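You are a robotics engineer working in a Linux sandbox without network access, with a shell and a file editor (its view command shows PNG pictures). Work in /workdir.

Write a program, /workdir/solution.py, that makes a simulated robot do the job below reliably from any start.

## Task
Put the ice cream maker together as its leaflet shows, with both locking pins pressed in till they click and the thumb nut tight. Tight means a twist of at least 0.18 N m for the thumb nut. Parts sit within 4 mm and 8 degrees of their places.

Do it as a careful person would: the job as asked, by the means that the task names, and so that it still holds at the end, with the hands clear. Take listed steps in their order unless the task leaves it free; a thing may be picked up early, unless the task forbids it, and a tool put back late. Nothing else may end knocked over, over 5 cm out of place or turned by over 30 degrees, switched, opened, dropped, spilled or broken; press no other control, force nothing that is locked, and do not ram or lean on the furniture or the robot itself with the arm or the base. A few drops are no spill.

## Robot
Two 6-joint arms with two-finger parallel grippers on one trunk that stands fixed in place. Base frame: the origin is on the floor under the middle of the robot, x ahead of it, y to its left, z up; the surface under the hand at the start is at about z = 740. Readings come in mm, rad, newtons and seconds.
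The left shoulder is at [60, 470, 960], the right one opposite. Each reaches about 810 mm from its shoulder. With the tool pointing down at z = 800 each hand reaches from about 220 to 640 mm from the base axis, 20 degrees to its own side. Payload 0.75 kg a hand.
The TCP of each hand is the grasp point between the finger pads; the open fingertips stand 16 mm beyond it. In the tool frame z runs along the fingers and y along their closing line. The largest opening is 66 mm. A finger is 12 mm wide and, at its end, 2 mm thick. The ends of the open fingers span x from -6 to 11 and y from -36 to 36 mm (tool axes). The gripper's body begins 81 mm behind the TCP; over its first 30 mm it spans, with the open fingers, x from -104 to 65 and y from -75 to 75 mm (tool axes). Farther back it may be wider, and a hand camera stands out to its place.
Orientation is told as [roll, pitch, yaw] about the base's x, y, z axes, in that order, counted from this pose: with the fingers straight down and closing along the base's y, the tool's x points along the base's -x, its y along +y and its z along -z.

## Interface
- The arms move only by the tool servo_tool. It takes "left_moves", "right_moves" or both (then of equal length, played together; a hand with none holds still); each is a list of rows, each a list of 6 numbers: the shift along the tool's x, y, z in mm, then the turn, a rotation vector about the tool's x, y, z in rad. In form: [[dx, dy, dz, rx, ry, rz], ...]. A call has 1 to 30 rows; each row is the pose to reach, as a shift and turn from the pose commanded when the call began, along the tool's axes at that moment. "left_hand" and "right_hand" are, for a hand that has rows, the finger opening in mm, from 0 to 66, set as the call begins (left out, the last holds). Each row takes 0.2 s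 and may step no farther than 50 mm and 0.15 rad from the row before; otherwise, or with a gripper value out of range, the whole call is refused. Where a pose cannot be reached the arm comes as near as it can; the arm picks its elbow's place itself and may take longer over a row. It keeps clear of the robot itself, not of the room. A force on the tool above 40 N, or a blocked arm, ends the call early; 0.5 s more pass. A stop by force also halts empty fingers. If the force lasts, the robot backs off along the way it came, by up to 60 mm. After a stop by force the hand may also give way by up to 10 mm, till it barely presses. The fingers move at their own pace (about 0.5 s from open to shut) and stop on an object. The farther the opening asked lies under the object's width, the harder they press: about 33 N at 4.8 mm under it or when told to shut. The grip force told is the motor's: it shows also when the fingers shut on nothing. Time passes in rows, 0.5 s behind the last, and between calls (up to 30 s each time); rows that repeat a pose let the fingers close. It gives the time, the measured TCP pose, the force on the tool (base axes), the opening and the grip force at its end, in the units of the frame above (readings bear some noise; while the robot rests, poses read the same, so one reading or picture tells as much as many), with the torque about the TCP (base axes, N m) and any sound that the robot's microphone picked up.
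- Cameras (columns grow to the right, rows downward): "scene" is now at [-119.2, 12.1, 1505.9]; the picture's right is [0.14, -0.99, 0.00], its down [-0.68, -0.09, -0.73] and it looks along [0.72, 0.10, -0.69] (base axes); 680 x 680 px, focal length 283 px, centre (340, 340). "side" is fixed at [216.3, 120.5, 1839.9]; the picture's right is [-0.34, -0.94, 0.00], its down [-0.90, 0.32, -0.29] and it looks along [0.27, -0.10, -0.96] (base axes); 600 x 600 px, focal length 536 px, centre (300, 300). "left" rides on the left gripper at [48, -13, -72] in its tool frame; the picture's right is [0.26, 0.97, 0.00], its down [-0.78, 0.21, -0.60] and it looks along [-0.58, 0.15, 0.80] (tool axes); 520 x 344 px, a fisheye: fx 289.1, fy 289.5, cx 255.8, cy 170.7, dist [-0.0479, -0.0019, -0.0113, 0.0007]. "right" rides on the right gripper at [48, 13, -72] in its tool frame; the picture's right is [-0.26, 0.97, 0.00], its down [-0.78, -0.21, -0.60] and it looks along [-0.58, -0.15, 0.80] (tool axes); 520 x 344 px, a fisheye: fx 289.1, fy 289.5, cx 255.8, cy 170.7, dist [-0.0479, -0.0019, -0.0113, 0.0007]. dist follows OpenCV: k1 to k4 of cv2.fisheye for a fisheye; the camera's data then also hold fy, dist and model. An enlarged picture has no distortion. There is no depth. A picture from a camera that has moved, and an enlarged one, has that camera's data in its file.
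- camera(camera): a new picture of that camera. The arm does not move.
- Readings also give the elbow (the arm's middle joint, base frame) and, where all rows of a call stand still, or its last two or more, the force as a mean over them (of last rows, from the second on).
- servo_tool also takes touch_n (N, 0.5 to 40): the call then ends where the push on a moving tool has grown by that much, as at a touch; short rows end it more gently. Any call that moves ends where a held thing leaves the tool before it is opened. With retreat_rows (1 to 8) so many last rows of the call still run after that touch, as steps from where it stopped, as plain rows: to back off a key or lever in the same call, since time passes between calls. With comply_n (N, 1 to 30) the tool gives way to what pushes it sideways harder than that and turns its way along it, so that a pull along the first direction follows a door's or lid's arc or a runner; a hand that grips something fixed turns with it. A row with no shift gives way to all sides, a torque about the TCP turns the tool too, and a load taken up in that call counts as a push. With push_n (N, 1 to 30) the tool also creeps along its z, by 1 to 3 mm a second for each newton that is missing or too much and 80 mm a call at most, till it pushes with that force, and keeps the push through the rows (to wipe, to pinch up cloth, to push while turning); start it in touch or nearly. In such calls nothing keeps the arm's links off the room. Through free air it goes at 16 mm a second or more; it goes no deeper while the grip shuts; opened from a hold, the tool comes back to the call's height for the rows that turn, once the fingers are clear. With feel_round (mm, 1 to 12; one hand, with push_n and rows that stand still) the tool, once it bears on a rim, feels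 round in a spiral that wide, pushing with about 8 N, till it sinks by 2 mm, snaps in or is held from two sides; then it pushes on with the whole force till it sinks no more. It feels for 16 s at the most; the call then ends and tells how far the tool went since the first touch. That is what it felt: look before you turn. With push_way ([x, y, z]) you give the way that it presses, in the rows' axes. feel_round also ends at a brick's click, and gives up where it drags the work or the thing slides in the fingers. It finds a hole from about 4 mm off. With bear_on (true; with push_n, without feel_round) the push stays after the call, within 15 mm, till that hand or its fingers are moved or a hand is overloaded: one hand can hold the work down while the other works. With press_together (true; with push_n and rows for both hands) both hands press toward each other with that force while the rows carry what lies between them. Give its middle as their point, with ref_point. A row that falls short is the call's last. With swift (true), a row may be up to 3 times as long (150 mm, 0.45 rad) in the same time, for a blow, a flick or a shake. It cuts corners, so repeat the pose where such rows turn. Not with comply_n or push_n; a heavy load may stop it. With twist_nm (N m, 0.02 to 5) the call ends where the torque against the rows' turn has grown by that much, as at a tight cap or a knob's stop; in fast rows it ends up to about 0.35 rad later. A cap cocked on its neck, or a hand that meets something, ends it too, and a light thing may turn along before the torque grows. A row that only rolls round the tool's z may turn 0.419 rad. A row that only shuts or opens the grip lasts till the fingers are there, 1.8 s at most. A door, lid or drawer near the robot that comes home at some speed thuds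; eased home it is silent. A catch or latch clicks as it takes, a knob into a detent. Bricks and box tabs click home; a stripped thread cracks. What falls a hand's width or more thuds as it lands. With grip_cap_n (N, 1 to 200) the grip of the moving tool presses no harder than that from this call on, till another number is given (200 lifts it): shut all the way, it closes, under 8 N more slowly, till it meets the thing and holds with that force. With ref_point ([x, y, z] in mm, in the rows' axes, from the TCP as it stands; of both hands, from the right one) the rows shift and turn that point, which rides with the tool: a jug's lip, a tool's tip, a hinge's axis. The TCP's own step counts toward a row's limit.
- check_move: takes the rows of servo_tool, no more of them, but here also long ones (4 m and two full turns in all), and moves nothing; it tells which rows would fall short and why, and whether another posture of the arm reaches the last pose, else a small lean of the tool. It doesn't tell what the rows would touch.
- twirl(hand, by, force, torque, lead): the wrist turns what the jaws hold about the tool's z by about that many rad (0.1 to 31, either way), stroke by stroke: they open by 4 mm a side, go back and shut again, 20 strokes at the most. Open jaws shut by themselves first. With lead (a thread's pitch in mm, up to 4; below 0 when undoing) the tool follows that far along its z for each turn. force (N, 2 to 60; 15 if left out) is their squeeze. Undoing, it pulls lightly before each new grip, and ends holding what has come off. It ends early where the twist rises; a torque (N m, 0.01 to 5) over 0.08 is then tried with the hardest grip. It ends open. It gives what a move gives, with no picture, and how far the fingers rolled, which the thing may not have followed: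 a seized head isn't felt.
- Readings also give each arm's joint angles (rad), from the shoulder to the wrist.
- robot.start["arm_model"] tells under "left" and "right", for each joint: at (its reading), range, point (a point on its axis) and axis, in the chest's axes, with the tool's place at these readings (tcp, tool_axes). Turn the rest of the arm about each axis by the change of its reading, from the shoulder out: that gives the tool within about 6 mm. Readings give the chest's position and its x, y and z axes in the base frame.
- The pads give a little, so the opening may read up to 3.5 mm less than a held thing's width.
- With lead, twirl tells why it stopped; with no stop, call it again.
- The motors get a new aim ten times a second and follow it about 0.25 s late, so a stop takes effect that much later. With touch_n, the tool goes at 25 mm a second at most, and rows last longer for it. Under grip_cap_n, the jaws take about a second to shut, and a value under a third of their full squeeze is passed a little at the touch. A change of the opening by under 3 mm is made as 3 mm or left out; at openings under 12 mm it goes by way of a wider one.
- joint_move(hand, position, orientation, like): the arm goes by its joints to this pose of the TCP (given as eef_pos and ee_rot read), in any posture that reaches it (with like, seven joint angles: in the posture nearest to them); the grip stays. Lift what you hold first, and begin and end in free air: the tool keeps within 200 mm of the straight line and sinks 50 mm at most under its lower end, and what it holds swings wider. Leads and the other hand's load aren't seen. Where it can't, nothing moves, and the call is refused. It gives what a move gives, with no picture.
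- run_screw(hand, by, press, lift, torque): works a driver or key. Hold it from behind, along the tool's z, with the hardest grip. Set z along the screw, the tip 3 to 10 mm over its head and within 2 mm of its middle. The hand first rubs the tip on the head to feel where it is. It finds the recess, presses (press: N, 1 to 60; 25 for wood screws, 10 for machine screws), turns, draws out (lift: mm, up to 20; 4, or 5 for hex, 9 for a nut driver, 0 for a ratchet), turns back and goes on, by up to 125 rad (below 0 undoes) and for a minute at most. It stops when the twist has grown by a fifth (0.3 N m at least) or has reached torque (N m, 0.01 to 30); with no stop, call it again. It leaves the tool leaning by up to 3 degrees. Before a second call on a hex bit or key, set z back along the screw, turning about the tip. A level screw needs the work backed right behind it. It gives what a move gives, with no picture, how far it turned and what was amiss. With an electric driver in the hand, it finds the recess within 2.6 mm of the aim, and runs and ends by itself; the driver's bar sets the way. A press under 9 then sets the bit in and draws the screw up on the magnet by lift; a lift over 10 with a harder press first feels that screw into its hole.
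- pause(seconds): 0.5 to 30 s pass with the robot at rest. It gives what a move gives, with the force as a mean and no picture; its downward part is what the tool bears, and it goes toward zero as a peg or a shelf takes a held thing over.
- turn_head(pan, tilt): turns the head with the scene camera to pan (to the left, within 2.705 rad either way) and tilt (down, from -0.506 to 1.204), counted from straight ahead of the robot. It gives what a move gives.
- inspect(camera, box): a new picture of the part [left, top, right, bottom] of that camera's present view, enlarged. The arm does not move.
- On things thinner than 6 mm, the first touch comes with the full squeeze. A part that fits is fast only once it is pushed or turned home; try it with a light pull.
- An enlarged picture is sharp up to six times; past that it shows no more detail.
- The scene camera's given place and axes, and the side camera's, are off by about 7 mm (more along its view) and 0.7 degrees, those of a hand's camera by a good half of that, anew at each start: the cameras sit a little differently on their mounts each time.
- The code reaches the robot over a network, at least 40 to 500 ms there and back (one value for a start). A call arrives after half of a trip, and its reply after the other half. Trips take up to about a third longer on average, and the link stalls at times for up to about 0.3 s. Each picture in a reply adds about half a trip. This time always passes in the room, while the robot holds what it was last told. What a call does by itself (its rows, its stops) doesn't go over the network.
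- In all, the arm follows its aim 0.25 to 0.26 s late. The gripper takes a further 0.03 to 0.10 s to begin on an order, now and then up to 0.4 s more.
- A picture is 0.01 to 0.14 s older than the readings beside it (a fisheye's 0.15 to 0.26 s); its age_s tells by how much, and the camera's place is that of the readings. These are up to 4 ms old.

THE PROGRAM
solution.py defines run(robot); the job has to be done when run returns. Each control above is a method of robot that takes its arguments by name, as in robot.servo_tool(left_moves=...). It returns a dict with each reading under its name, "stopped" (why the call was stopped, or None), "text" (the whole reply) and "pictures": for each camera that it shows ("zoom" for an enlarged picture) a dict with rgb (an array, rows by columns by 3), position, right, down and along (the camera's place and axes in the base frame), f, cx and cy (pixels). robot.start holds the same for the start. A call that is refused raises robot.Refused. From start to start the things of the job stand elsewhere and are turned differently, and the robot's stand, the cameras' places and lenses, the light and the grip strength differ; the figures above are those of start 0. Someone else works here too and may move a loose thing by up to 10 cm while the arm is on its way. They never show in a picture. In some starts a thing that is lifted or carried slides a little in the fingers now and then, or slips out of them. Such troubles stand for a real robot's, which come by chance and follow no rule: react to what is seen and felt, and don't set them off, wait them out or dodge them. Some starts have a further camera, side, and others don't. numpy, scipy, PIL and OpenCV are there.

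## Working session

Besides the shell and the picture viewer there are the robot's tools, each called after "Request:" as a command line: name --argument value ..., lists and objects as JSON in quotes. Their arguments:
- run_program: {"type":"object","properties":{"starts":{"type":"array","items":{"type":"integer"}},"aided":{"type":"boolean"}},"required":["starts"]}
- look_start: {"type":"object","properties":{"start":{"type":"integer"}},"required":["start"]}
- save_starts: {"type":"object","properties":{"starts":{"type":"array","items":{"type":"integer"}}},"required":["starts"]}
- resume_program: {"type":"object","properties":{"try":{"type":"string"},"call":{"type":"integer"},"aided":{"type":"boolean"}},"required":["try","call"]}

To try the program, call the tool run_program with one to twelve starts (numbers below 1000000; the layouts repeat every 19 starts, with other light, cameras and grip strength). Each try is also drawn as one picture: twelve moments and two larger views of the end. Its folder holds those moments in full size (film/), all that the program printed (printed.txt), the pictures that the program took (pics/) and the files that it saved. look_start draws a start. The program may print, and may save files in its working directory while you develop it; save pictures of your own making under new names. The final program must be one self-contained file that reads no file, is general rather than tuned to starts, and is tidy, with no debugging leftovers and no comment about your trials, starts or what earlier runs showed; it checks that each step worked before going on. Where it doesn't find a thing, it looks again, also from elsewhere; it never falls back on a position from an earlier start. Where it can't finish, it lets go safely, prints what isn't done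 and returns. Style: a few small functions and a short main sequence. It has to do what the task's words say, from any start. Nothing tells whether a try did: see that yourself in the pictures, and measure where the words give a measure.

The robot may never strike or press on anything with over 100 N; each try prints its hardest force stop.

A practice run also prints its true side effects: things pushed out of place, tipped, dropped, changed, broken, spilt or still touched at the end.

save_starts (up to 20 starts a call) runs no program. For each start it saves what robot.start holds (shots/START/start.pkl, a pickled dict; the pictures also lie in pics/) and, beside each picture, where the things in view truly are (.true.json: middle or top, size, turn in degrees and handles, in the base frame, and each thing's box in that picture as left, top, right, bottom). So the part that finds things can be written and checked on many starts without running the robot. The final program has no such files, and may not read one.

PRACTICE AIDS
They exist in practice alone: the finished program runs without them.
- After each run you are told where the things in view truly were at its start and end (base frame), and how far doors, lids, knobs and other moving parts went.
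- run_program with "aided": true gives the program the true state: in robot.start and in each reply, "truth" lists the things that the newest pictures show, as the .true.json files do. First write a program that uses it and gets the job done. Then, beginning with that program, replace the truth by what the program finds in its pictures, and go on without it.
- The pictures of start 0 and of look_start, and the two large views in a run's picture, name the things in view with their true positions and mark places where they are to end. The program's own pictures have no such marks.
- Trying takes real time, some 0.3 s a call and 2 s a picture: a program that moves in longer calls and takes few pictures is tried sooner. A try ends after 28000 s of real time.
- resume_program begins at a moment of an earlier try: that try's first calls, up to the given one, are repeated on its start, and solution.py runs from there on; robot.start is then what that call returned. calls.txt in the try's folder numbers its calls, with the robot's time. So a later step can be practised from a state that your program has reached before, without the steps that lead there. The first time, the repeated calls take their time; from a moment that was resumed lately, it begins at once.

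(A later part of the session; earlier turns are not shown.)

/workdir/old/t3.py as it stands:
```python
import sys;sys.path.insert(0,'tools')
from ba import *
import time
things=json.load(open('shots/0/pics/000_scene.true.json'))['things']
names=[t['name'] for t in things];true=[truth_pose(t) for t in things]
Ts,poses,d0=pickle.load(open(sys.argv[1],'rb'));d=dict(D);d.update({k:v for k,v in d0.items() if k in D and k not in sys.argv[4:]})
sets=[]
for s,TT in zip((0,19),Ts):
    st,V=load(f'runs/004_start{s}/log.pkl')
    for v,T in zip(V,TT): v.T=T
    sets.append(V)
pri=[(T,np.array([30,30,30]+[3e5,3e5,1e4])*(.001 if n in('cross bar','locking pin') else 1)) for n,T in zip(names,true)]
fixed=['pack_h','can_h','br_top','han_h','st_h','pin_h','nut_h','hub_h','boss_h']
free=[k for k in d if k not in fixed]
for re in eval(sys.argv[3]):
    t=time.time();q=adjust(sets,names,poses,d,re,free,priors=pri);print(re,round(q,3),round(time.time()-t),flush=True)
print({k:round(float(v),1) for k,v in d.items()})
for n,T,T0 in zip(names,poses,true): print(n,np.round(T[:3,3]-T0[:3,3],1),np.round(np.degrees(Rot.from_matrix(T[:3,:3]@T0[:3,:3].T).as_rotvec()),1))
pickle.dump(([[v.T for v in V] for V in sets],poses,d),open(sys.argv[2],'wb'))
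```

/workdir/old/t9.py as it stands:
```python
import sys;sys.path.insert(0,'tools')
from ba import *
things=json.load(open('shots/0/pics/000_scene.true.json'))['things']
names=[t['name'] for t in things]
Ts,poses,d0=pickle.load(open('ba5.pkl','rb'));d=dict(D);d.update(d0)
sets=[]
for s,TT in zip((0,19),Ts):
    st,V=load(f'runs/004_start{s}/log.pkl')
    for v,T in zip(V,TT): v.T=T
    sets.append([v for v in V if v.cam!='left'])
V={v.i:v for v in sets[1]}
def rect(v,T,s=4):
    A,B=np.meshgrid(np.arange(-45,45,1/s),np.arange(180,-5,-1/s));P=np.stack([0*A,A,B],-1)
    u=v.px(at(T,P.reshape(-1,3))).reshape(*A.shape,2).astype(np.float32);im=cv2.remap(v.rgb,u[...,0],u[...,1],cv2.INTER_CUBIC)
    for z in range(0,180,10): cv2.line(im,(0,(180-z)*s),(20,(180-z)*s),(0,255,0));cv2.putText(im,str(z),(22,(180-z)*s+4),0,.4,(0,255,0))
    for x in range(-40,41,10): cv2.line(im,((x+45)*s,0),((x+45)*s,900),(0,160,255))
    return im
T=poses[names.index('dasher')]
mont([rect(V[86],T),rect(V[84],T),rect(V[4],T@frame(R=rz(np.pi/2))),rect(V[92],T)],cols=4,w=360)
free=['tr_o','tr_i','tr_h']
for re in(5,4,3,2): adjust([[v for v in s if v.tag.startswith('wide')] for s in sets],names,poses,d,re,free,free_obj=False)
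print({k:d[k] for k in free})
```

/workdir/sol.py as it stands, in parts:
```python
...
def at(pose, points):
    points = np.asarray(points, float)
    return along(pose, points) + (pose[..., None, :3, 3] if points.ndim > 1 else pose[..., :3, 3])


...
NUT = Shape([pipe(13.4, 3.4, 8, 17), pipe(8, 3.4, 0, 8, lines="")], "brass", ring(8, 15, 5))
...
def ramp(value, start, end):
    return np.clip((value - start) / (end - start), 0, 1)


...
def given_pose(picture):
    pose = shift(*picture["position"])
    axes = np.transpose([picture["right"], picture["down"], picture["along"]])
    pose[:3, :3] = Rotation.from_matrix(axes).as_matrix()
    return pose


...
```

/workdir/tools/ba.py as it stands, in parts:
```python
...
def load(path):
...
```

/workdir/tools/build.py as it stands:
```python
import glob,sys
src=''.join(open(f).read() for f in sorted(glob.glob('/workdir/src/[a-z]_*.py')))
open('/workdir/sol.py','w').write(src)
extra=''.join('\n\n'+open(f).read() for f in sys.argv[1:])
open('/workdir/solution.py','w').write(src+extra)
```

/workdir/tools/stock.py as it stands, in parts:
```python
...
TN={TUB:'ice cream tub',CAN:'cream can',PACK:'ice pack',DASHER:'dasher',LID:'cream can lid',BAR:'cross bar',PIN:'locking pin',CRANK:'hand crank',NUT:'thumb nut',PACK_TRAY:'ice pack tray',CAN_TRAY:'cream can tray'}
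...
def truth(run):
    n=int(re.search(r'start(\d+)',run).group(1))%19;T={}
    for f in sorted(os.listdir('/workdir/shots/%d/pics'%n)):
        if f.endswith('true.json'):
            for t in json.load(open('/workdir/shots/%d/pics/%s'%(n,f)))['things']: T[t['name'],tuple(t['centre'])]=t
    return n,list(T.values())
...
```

```bash
cd /workdir && cat tools/dev.py e1.py e2.py t3.py tools/stock.py t9.py tools/replay.py; ls runs | tail -30
```

```text
# ---- development hooks
import pickle as _pk, time as _time, io as _io, os as _os, traceback as _tb
np.set_printoptions(precision=2,suppress=True,linewidth=200)
_T0=_time.time();_LOG=open('log.txt','w');_N={'call':0,'pic':0,'clock':0};_REC=[];_TR=[]
def note(*a,show=False):
    s=' '.join('%.2f'%x if isinstance(x,(float,np.floating)) else str(x) for x in a)
    _LOG.write('[%d %.0f %.0f] %s\n'%(_N['call'],_N['clock'],_time.time()-_T0,s));_LOG.flush()
    if show: print(s)
def d6(T): return log(T)*[1,1,1,57.3,57.3,57.3]
class Spy:
    def __init__(s,r): s.r=r;s.start=r.start;s.Refused=r.Refused;s.truth=r.start.get('truth')
    def __getattr__(s,k):
        def f(**kw):
            r=getattr(s.r,k)(**kw);_N['call']+=1;_N['clock']=r.get('clock',_N['clock'])
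            if 'truth' in r: s.truth=r['truth']
            if k=='inspect': _N['pic']+=1
            q=dict(r);q['pictures']={n:{**p,'rgb':cv2.imencode('.png',p['rgb'])[1]} for n,p in r.get('pictures',{}).items()};_REC.append((k,kw,q))
            if r.get('stopped') or k not in('servo_tool','inspect','joint_move') or any(w in r['text'] for w in('heard',)):
                note('TEXT',k,[l for l in r['text'].split('\n') if not l.startswith(('left_','right_','chest','head','clock','truth'))][:6])
            return r
        return f
_track=Bench.track
def _t(self,view,body,*a):
    p0=inv(view.pose)@body.pose;q=_track(self,view,body,*a)
    if q is not None:
        p=inv(view.pose)@body.pose;c=shift(*body.shape.middle)
        note('  pic',view.n,view.camera.name,'f%d'%view.focus,body.name,float(q),d6(inv(p0@c)@p@c).round(1))
        B=[(x.shape,inv(view.pose)@x.pose) for x in self.parts if x is not body]+[b for b in view.blockers if b[0] is not body.shape]
        E=view.visible_edges(body.shape,p,B,400);_TR.append((view.n,view.camera.name,_SN[body.shape],q,p,[(_SN[a],c) for a,c in B]))
        for u in view.pixels(outline(E,p)[0])[0] if len(E) else []: cv2.circle(view.im,tuple(int(x) for x in u*8),7,(0,255,0) if q>GOOD_FIT else (255,0,255),-1,cv2.LINE_AA,3)
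    cv2.imwrite('v%03d.jpg'%view.n,view.im[...,::-1],[1,90]);return q
Bench.track=_t
_look=Bench.look
def _l(self,*a,**k):
    v=_look(self,*a,**k);v.n=_N['pic'];v.im=v.rgb.copy();return v
Bench.look=_l
_move=Arm.move
def _m(self,path,*a,**k):
    r=_move(self,path,*a,**k);T=self.chain(path[-1])[-1];H=self.chain(self.joints)[-1]
    note('  move',self.name,len(path),self.hand.pose[:3,3].round(),'err',(H-T)[:3,3].round(1),'w',self.opening);return r
Arm.move=_m
_grip=Arm.grip
def _g(self,o):
    r=_grip(self,o);note('grip',self.name,o,self.opening,r[self.name+'_grip_force'],r[self.name+'_ft_force']);return r
Arm.grip=_g
_detect=detect
def detect(views,shape,*a):
    t=_time.time();p,s=_detect(views,shape,*a);note('detect',NAMES[shape],len(views),float(s),at(p,shape.middle).round(),'tilt',round(np.degrees(np.arccos(min(1,p[2,2])))),'%.1fs'%(_time.time()-t));return p,s
_plan=Plan.__init__
def _pl(s,bench,arm,part,goals,rise,*a):
    t=_time.time();_plan(s,bench,arm,part,goals,rise,*a);g=s.grasp
    note('plan',arm.name,part.name,part.pose[:3,3].round(),'cost',float(s.cost),'w',g.width,g.opening,'pitch',round(np.degrees(np.arccos(-g.pose[2,2]))),'q',arm.solve(part.pose@g.pose).round(1),arm.solve(s.goal@g.pose).round(1),'%.1fs'%(_time.time()-t))
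Plan.__init__=_pl
_roll=Arm.roll
def _r(s,a):
    r=_roll(s,a);note('  roll',float(a),float(r),s.joints[5],s.opening,s.hand.pose[:3,3].round(1));return r
Arm.roll=_r
def _wrap(cls,name,post):
    f=getattr(cls,name)
    def g(self,*a,**k):
        try: r=f(self,*a,**k)
        except Trouble as t: note('TROUBLE in',name,t);raise
        post(self,r,a);return r
    setattr(cls,name,g)
def _off(s): return d6(inv(s.base.pose@s.seat)@s.part.pose).round(1)
_wrap(Insertion,'look',lambda s,r,a:note('LOOK',s.part.name,_off(s),'base',d6(inv(s.bench.parts[0].pose)@s.base.pose if s.base.parent else s.base.pose).round(1),'hand',d6(inv(DOWN)@s.part.local).round(1) if s.arm.load else ''))
_wrap(Insertion,'aim',lambda s,r,a:note('AIM',s.part.name,a,_off(s)))
_wrap(Insertion,'sink',lambda s,r,a:note('SINK',s.part.name,a,r,_off(s)))
_wrap(Insertion,'settle',lambda s,r,a:note('SEATED',s.part.name,_off(s)))
_TI=Trouble.__init__
def _ti(s,*a): note('Trouble:',*a);_TI(s,*a)
Trouble.__init__=_ti
_SH={k:v for k,v in list(globals().items()) if isinstance(v,Shape)};_SH.update(F0=FINGERS[0],F1=FINGERS[1])
_SN={v:k for k,v in _SH.items()}
class _P(_pk.Pickler):
    def persistent_id(s,o):
        if isinstance(o,Spy): return 'robot'
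        if isinstance(o,Shape): return [k for k,v in _SH.items() if v is o][0]
        if isinstance(o,type) and globals().get(o.__name__) is o: return 'class '+o.__name__
def checkpoint(name,state):
    with open('ck_%s.pkl'%name,'wb') as f: _P(f,2).dump(state)
    note('CHECKPOINT',name,'call',_N['call']+_N.get('base',0))
def restore(path,robot):
    class U(_pk.Unpickler):
        def persistent_load(s,k): return robot if k=='robot' else globals()[k[6:]] if k.startswith('class ') else _SH[k]
    robot.start=_pk.load(open(_os.path.dirname(path)+'/rec.pkl','rb'))[0]
    tag='CHECKPOINT '+_os.path.basename(path)[3:-4]+' ';_N['base']=int([l for l in open(_os.path.dirname(path)+'/log.txt') if tag in l][0].split()[-1])
    return U(open(path,'rb')).load()
def txt(r): return [l[:400] for l in r['text'].split('\n') if not l.startswith(('left','right_','right j','chest','head','truth','clock'))]
def tru(robot,name): return [(t['centre'],t['yaw'],t['tilt']) for t in robot.truth or [] if t['name']==name]
def one(b,shape): return [p for p in b.parts if p.shape is shape][0]
def guarded(main):
    def run(robot):
        robot=Spy(robot);t=_time.time()
        try: main(robot)
        except Exception: note(_tb.format_exc()[-500:],show=True)
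        note('calls',_N['call'],'pics',_N['pic'],'clock',_N['clock'],'real %.0f'%(_time.time()-t),show=True)
        _pk.dump((robot.start,_REC),open('rec.pkl','wb'));_pk.dump(_TR,open('tracks.pkl','wb'))
    return run
_undone=undone;_draw=draw_near;_recover=recover;_put=put_aside
def draw_near(b):
    n=sum(p.parent is not None for p in b.parts)+len(b.locked);checkpoint('%d_%d'%(n,_N['call']+_N.get('base',0)),b);_draw(b)
def recover(b):
    print('  at call',_N['call']+_N.get('base',0));checkpoint('trouble_%d'%(_N['call']+_N.get('base',0)),b);_recover(b)
def put_aside(b,arm,g): note('PUT ASIDE',arm.load.name,show=True);_put(b,arm,g)
def go_on(bench,most=6):
    for _ in range(most):
        try: return assemble(bench)
        except Trouble as trouble:
            print("Trying again:", trouble);recover(bench)
    print("Not fitted:", ", ".join(undone(bench)))
def resume(name,robot):
    b=restore('/workdir/runs/'+name,robot)
    for k,v in dict(locked=[],missed=[],last_seen={}).items(): b.__dict__.setdefault(k,v)
    return b
@guarded
def run(robot):
    go_on(Bench(robot))
@guarded
def run(robot):
    b=resume('014_start41/ck_bar.pkl',robot);go_on(b,3)
import sys,pickle,os,json
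sys.path[:0]=['/workdir']
from sol import *
np.set_printoptions(precision=2,suppress=True,linewidth=200)
import sol
class U(pickle.Unpickler):
    def persistent_load(s,k): return None if k=='robot' else getattr(sol,k[6:]) if k.startswith('class ') else {'F0':FINGERS[0],'F1':FINGERS[1]}.get(k) or getattr(sol,k)
if __name__=='__main__':
  b=U(open('runs/015_start41/ck_pin.pkl','rb')).load()
  for p in b.parts: print(p.name,p.pose[:3,3],np.degrees(np.arctan2(p.pose[1,0],p.pose[0,0])))
  st,rec=pickle.load(open('runs/018_start41/rec.pkl','rb'))
  print([(k,v) for r in rec for k,v in r[2].items() if 'snap' in str(v) and k!='text'])
  for s in range(19):
    T=json.load(open('shots/%d/pics/000_scene.true.json'%s))['things']
    print(s,[(t['centre'][:2],t['yaw']) for t in T if t['name'] in('ice cream tub','hand crank','dasher')])
import sys,os,pickle,json,time,re
sys.path[:0]=['/workdir']
import sol
from sol import *
np.set_printoptions(precision=1,suppress=True,linewidth=200)
TN={TUB:'ice cream tub',CAN:'cream can',PACK:'ice pack',DASHER:'dasher',LID:'cream can lid',BAR:'cross bar',PIN:'locking pin',CRANK:'hand crank',NUT:'thumb nut',PACK_TRAY:'ice pack tray',CAN_TRAY:'cream can tray'}
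def robot_of(run):
    st,rec=pickle.load(open(run+'/rec.pkl','rb'))
    class R:
        start=st;i=0
        class Refused(Exception):pass
        def __getattr__(s,k):
            def f(**kw):
                if k=='inspect':
                    while rec[s.i][0]!=k: s.i+=1
                    r=dict(rec[s.i][2]);s.i+=1
                else:
                    while rec[s.i][0]!='inspect': s.i+=1
                    j=s.i-1
                    while j>=0 and rec[j][0]=='inspect': j-=1
                    r=dict(rec[j][2]) if j>=0 else dict(st,stopped=None)
                    r['pictures']={}
                r['pictures']={n:{**p,'rgb':cv2.imdecode(p['rgb'],1)} for n,p in r['pictures'].items()};return r
            return f
    return R()
def truth(run):
    n=int(re.search(r'start(\d+)',run).group(1))%19;T={}
    for f in sorted(os.listdir('/workdir/shots/%d/pics'%n)):
        if f.endswith('true.json'):
            for t in json.load(open('/workdir/shots/%d/pics/%s'%(n,f)))['things']: T[t['name'],tuple(t['centre'])]=t
    return n,list(T.values())
if __name__=='__main__':
  D=sol.detect;LOG=[]
  def d(views,shape,*a):
    p,s=D(views,shape,*a);LOG.append((shape,s/len(views)));return p,s
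  sol.detect=d
  for run in sys.argv[1:]:
    n,T=truth(run);b=Bench(robot_of(run));t=time.time();LOG.clear()
    try: take_stock(b)
    except Exception as e: print(run,'ERR',repr(e));continue
    off=at(b.tub.pose,TUB.middle)-[x['centre'] for x in T if x['name']==TN[TUB]][0];out=[]
    for p in b.parts:
        c=[x for x in T if x['name']==TN[p.shape]];m=at(p.pose,p.shape.middle)-off
        if not c: continue
        x=min(c,key=lambda x:norm(m-x['centre']));e=norm(m-x['centre']);tilt=np.degrees(np.arccos(min(1,p.pose[2,2])))
        if p.shape in STOCK: out.append('%s dyaw %.0f'%(TN[p.shape][:5],(np.degrees(heading_of(p.pose))-x['yaw'])%360))
        if e>12 or abs(tilt-x['tilt'])>15: out.append('BAD %s e%.0f tilt %.0f/%d'%(p.name,e,tilt,x['tilt']))
    for s in TN:
        k=sum(v.count(s) for v in STOCK.values()) or 1
        if len(b.loose(s))<k: out.append('MISSING '+NAMES[s])
    print(run[5:],'L%d'%n,'%.0fs'%(time.time()-t),out,'weak',[(NAMES[s],round(v,2)) for s,v in LOG if v<0.4],flush=True)
import sys;sys.path[:0]=['/workdir/tools']
from stock import *
from t3 import U
b=U(open('runs/027_start56/ck_0_25.pkl','rb')).load();print([(p.name,np.degrees(heading_of(p.pose)).round()) for p in b.loose(*ON_TABLE)])
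rows=[]
name=sys.argv[1];shape={'nut':NUT,'pin':PIN}[name]
for run in sys.argv[2:]:
    st,rec=pickle.load(open(run+'/rec.pkl','rb'));n,T=truth(run)
    pics=[r[2]['pictures']['zoom'] for r in rec if r[0]=='inspect']
    for t in [t for t in T if t['name']==TN[shape]]:
      P=np.array(t['centre'],float);row=[]
      for p in [pics[i] for i in(1,3,4,5)]:
        q=at(inv(given_pose(p)),P);u=q[:2]/q[2]*p['f']+[p['cx'],p['cy']];im=cv2.imdecode(p['rgb'],1);h=int(55*p['f']/q[2])
        m=(255*colour_maps(im)[shape.colour]).astype(np.uint8)
        for x in(im,np.dstack([m]*3)):
            row.append(cv2.resize(cv2.getRectSubPix(x,(2*h,2*h),tuple(map(float,u))),(190,190),interpolation=cv2.INTER_CUBIC)[...,::-1])
      rows.append(np.hstack(row));print(run,t['centre'],t['tilt'],im.shape,p['f'],h)
cv2.imwrite('/tmp/a.png',np.vstack(rows))
import sys,os,pickle,cv2,shutil
run=os.path.abspath(sys.argv[1]);src=open('/workdir/solution.py').read()
st,rec=pickle.load(open(run+'/rec.pkl','rb'))
shutil.rmtree('/tmp/rp',ignore_errors=True);os.makedirs('/tmp/rp');os.chdir('/tmp/rp')
class R:
    start=st;i=0
    class Refused(Exception):pass
    def __getattr__(s,k):
        def f(**kw):
            while s.i<len(rec) and rec[s.i][0]!=k and rec[s.i][0]=='inspect': s.i+=1
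            if s.i>=len(rec) or rec[s.i][0]!=k: raise SystemExit('diverged at %d: %s'%(s.i,k))
            r=dict(rec[s.i][2]);s.i+=1
            r['pictures']={n:{**p,'rgb':cv2.imdecode(p['rgb'],1)} for n,p in r['pictures'].items()};return r
        return f
G={'__name__':'solution'};exec(compile(src,'solution.py','exec'),G);
if len(sys.argv)>2:
    import numpy as np
    T=G['Bench'].track;OUT=[]
    def t(self,view,body,*a):
        q=T(self,view,body,*a);inv=np.linalg.inv;sh=body.shape
        if q and q>.55:
            p=inv(view.pose)@body.pose
            bl=[(x.shape,inv(view.pose)@x.pose) for x in self.parts if x is not body]+[b for b in view.blockers if b[0] is not sh]
            groups=[(i,j,r) for i,s_ in enumerate(sh.solids) for j,r in enumerate(s_.edges)]
            E=view.visible_edges(sh,p,bl,3000)
            if len(E):
                key={r.tobytes():(i,j) for i,j,R_ in groups for r in R_};gid=[key[r.tobytes()] for r in E]
                pts,tan,_=G['outline'](E,p);n=G['unit'](view.directions(pts,tan))[:,::-1]*[-1,1]
                reach=float(np.clip(1.0*view.focus/np.median(pts[:,2]),2,6))
                off,w=view.nearest_edges(view.pixels(pts)[0],n,reach)
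                pull=np.c_[n,-(n*pts[:,:2]).sum(1)/pts[:,2]]*view.focus/pts[:,2:]@p[:3,:3]
                OUT.append(([k for k,v in G['_SH'].items() if v is sh][0],view.camera.name,np.array(gid),E,pull,off,w,G['at'](inv(p),pts)))
        return q
    G['Bench'].track=t
try: G['run'](R())
finally:
    if len(sys.argv)>2: pickle.dump(OUT,open(sys.argv[2],'wb'))

006_start36
007_start0
007_start22
008_start0
008_start22
009_start22
010_start22
011_start22
012_start22
013_start22
014_start38
014_start41
014_start42
014_start46
015_start41
016_start41
017_start41
018_start41
019_start41
020_start41
021_start41
022_start41
023_start41
024_start41
025_start41
026_start41
027_start53
027_start54
027_start56
027_start61
```

```bash
cd /workdir && cat > t10.py <<'E'
import pickle,sys,glob
for f in sorted(glob.glob('runs/0[12]*/rec.pkl')):
    try: st,rec=pickle.load(open(f,'rb'))
    except Exception as e: print(f,e);continue
    h=[(i,r[0],r[2].get('heard')) for i,r in enumerate(rec) if r[2].get('heard')]
    print(f,h)
E
python3 t10.py; grep -n "TEXT\|LOOK locking\|Trouble" runs/027_start54/log.txt | tail -40
```

```text
runs/010_start22/rec.pkl []
runs/011_start22/rec.pkl []
runs/012_start22/rec.pkl []
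runs/013_start22/rec.pkl []
runs/014_start38/rec.pkl []
runs/014_start41/rec.pkl []
runs/014_start42/rec.pkl []
runs/014_start46/rec.pkl []
runs/015_start41/rec.pkl []
runs/016_start41/rec.pkl []
runs/017_start41/rec.pkl []
runs/018_start41/rec.pkl [(19, 'servo_tool', 'snap')]
runs/019_start41/rec.pkl [(52, 'servo_tool', 'snap')]
runs/020_start41/rec.pkl [(62, 'servo_tool', 'snap')]
runs/021_start41/rec.pkl []
runs/022_start41/rec.pkl []
runs/023_start41/rec.pkl []
runs/024_start41/rec.pkl []
runs/025_start41/rec.pkl []
runs/026_start41/rec.pkl [(51, 'servo_tool', 'snap'), (216, 'servo_tool', 'snap')]
runs/027_start53/rec.pkl []
runs/027_start54/rec.pkl [(350, 'servo_tool', 'snap')]
runs/027_start56/rec.pkl [(51, 'servo_tool', 'thud, thud')]
runs/027_start61/rec.pkl [(385, 'servo_tool', 'snap')]
547:[314 621 1188] LOOK locking pin [-3.9 -1.4 41.4  0.3  0.7 -0.3] base [312.7   9.6 739.5  -0.2  -0.  161.1] hand [  28.6    0.1  -22.    92.4  -18.7 -131.6]
553:[317 625 1203] LOOK locking pin [-0.7  0.1 28.7  0.1  0.2 -0.1] base [312.6   9.5 739.6  -0.2  -0.  161.1] hand [  28.6    0.1  -22.2   92.3  -18.8 -131.7]
578:[334 648 1284] LOOK locking pin [ 0.9 -0.7  7.2  0.1 -0.6  0.2] base [312.6   9.5 739.6  -0.2  -0.  160.9] hand 
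588:[339 663 1310] LOOK locking pin [-2.2  1.3  7.7  2.5  3.   0.4] base [312.5   9.4 739.6  -0.2  -0.1 160.6] hand 
594:[351 683 1360] TEXT servo_tool ["right joints allow a turn about the tool's z of: [2.967, -2.967]", 'heard: snap']
601:[355 687 1372] LOOK locking pin [-0.7 -0.3  3.6  3.3  3.1  0. ] base [312.3   9.5 739.6  -0.2  -0.1 160.6] hand 
607:[375 716 1442] TEXT servo_tool ["right joints allow a turn about the tool's z of: [2.967, -2.967]", 'stops so far: 1, the hardest at 40 N', 'stopped in row 4 (right hand): the force on the tool passed its limit at 40 N (the readings are from after the stop); the commanded pose is now the measured one']
608:[375 716 1442] Trouble: the right arm stopped: stopped in row 4 (right hand): the force on the tool passed its limit at 40 N (the readings are from after the stop); the commanded pose is now the measured one
624:[386 737 1481] LOOK locking pin [-1.3  0.2  3.3  3.1  2.6 -0.2] base [312.1   9.2 739.5  -0.2  -0.1 160.5] hand 
630:[407 768 1570] TEXT servo_tool ["right joints allow a turn about the tool's z of: [2.967, -2.967]", 'stops so far: 2, the hardest at 47 N', 'stopped in row 3 (right hand): the force on the tool passed its limit at 47 N (the readings are from after the stop); the commanded pose is now the measured one']
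631:[407 768 1570] Trouble: the right arm stopped: stopped in row 3 (right hand): the force on the tool passed its limit at 47 N (the readings are from after the stop); the commanded pose is now the measured one
647:[418 789 1609] LOOK locking pin [-1.6  0.7  2.9  2.7  2.2 -0.1] base [312.4   9.3 739.5  -0.2  -0.1 160.7] hand 
653:[437 818 1676] TEXT servo_tool ["right joints allow a turn about the tool's z of: [2.967, -2.967]", 'stops so far: 3, the hardest at 47 N', 'stopped in row 4 (right hand): the force on the tool passed its limit at 40 N (the readings are from after the stop); the commanded pose is now the measured one']
654:[437 818 1676] Trouble: the right arm stopped: stopped in row 4 (right hand): the force on the tool passed its limit at 40 N (the readings are from after the stop); the commanded pose is now the measured one
670:[448 838 1702] LOOK locking pin [-1.8  0.8  2.7  2.6  1.8 -0.1] base [312.8   9.2 739.5  -0.2  -0.1 161.1] hand 
676:[470 872 1781] TEXT servo_tool ["right joints allow a turn about the tool's z of: [2.967, -2.967]", 'stops so far: 4, the hardest at 47 N', 'stopped in row 3 (right hand): the force on the tool passed its limit at 40 N (the readings are from after the stop); the commanded pose is now the measured one']
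677:[470 872 1781] Trouble: the right arm stopped: stopped in row 3 (right hand): the force on the tool passed its limit at 40 N (the readings are from after the stop); the commanded pose is now the measured one
693:[481 892 1811] LOOK locking pin [-1.7  1.   2.4  2.5  1.7 -0.1] base [313.1   9.3 739.5  -0.2  -0.1 161.3] hand 
699:[500 921 1876] TEXT servo_tool ["right joints allow a turn about the tool's z of: [2.967, -2.967]", 'stops so far: 5, the hardest at 47 N', 'stopped in row 3 (right hand): the force on the tool passed its limit at 44 N (the readings are from after the stop); the commanded pose is now the measured one']
700:[500 921 1876] Trouble: the right arm stopped: stopped in row 3 (right hand): the force on the tool passed its limit at 44 N (the readings are from after the stop); the commanded pose is now the measured one
716:[511 941 1910] LOOK locking pin [-1.6  1.1  2.2  2.4  1.5 -0.1] base [313.5   9.2 739.5  -0.2  -0.1 161.6] hand 
722:[533 974 1999] TEXT servo_tool ["right joints allow a turn about the tool's z of: [2.967, -2.967]", 'stops so far: 6, the hardest at 47 N', 'stopped in row 3 (right hand): the force on the tool passed its limit at 42 N (the readings are from after the stop); the commanded pose is now the measured one']
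723:[533 974 1999] Trouble: the right arm stopped: stopped in row 3 (right hand): the force on the tool passed its limit at 42 N (the readings are from after the stop); the commanded pose is now the measured one
```

```bash
cd /workdir && python3 tools/build.py && python3 t9.py nut runs/027_* runs/014_start4[126] runs/014_start38 2>&1 | tail -12
```

```text
runs/027_start53 [341.0, 164.0, 751.0] 25 (520, 520, 3) 339.4 83
runs/027_start54 [430.0, 265.0, 754.0] 0 (520, 520, 3) 339.4 61
runs/027_start56 [442.0, 244.0, 754.0] 0 (520, 520, 3) 339.4 60
runs/027_start61 [553.0, 211.0, 751.0] 40 (520, 520, 3) 339.4 56
runs/014_start41 [438.0, 262.0, 754.0] 0 (520, 520, 3) 339.4 65
runs/014_start42 [553.0, 211.0, 751.0] 40 (520, 520, 3) 339.4 53
runs/014_start46 [503.0, 346.0, 751.0] 27 (520, 520, 3) 339.4 54
Traceback (most recent call last):
  File "/workdir/t9.py", line 12, in <module>
    for p in [pics[i] for i in(1,3,4,5)]:
              ~~~~^^^
IndexError: list index out of range
```

View /tmp/a.png

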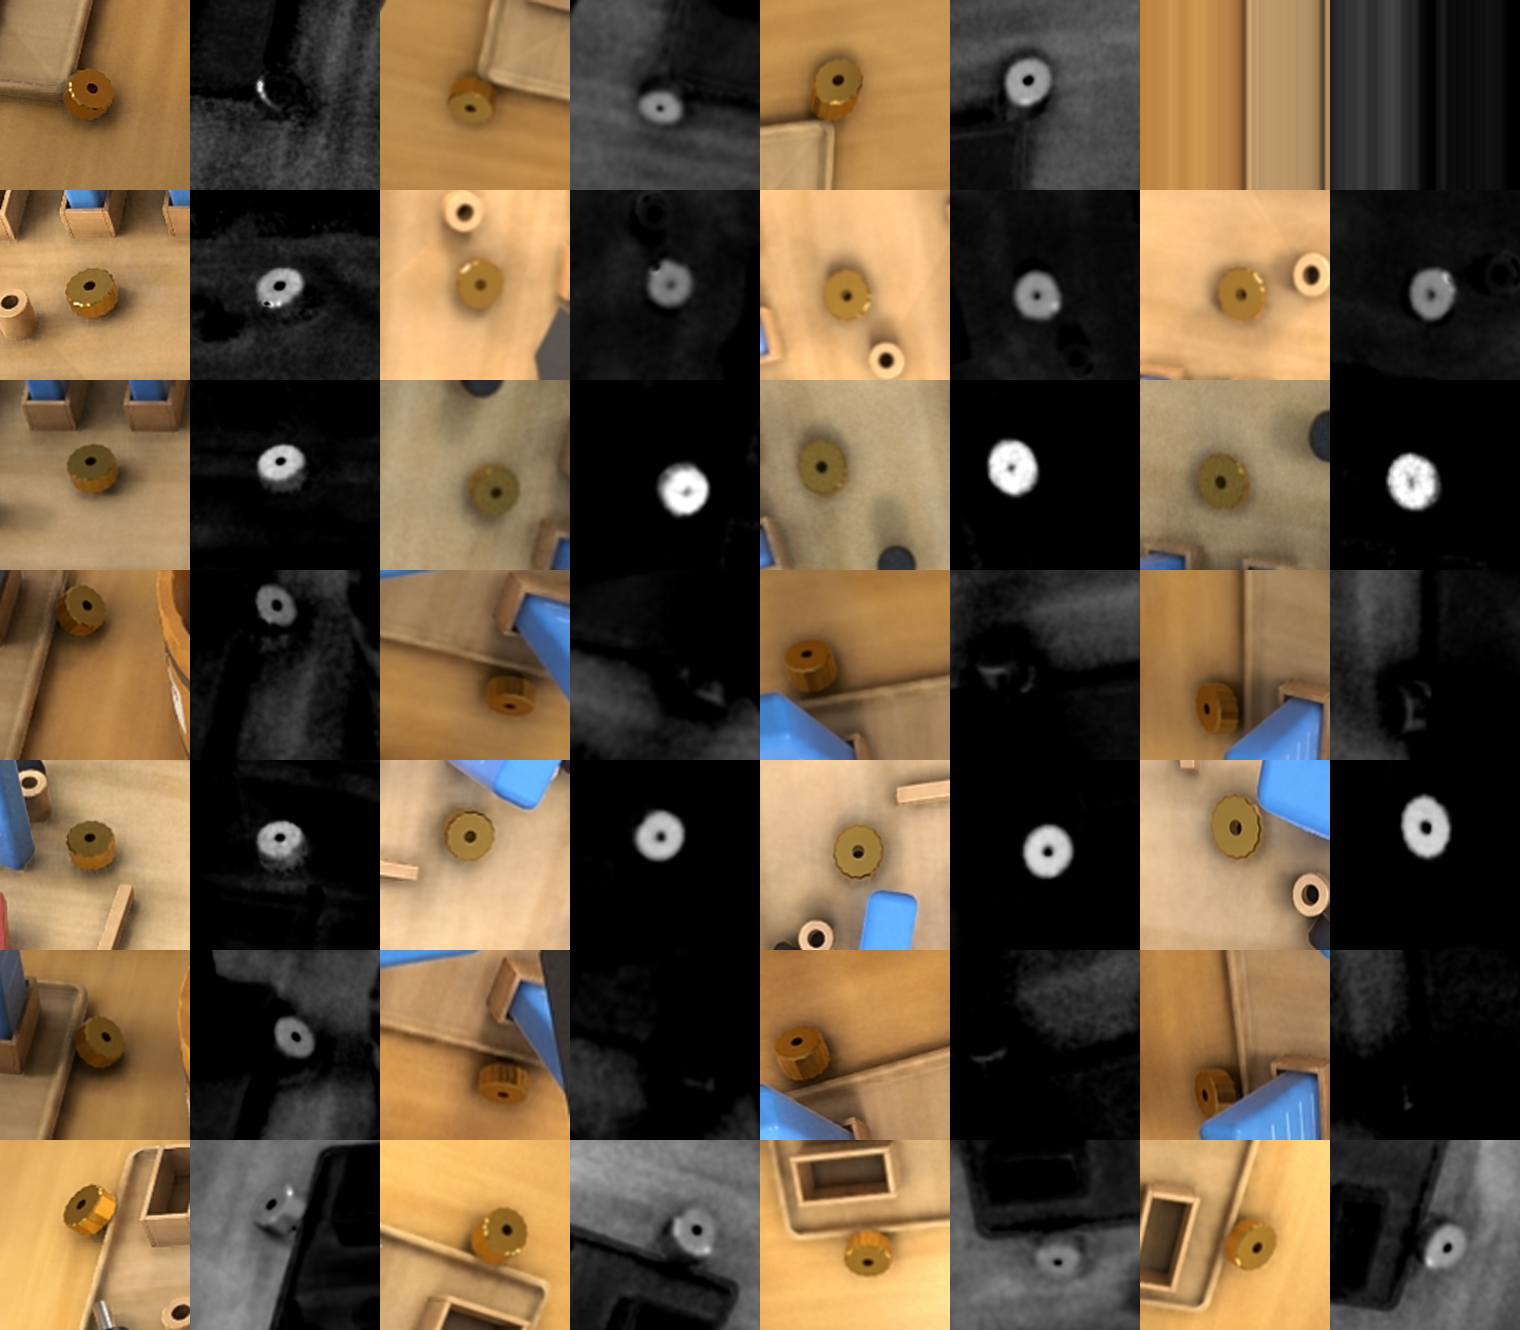

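```bash
cd /workdir && cat > t11.py <<'E'
import sys;sys.path[:0]=['/workdir/tools']
from stock import *
rows=[]
for run in sys.argv[1:]:
    st,rec=pickle.load(open(run+'/rec.pkl','rb'));n,T=truth(run)
    pics=[r[2]['pictures']['zoom'] for r in rec if r[0]=='inspect']
    for t in [t for t in T if t['name']==TN[NUT]]:
      P=np.array(t['centre'],float);row=[]
      for p in [pics[i] for i in(1,3,4,5)]:
        q=at(inv(given_pose(p)),P);u=q[:2]/q[2]*p['f']+[p['cx'],p['cy']];im=cv2.imdecode(p['rgb'],1);h=int(85*p['f']/q[2])
        r,g,b=np.moveaxis(cv2.GaussianBlur(im.astype(np.float32)+5,(0,0),1),2,0)
        m=(255*ramp(b/g,0.75,0.1)).astype(np.uint8)
        for x in(im,np.dstack([m]*3)):
            row.append(cv2.resize(cv2.getRectSubPix(x,(2*h,2*h),tuple(map(float,u))),(190,190),interpolation=cv2.INTER_CUBIC)[...,::-1])
      rows.append(np.hstack(row))
cv2.imwrite('/tmp/a.png',np.vstack(rows))
E
python3 t11.py runs/027_* runs/014_start4[126]
```

```text
(no output)
```

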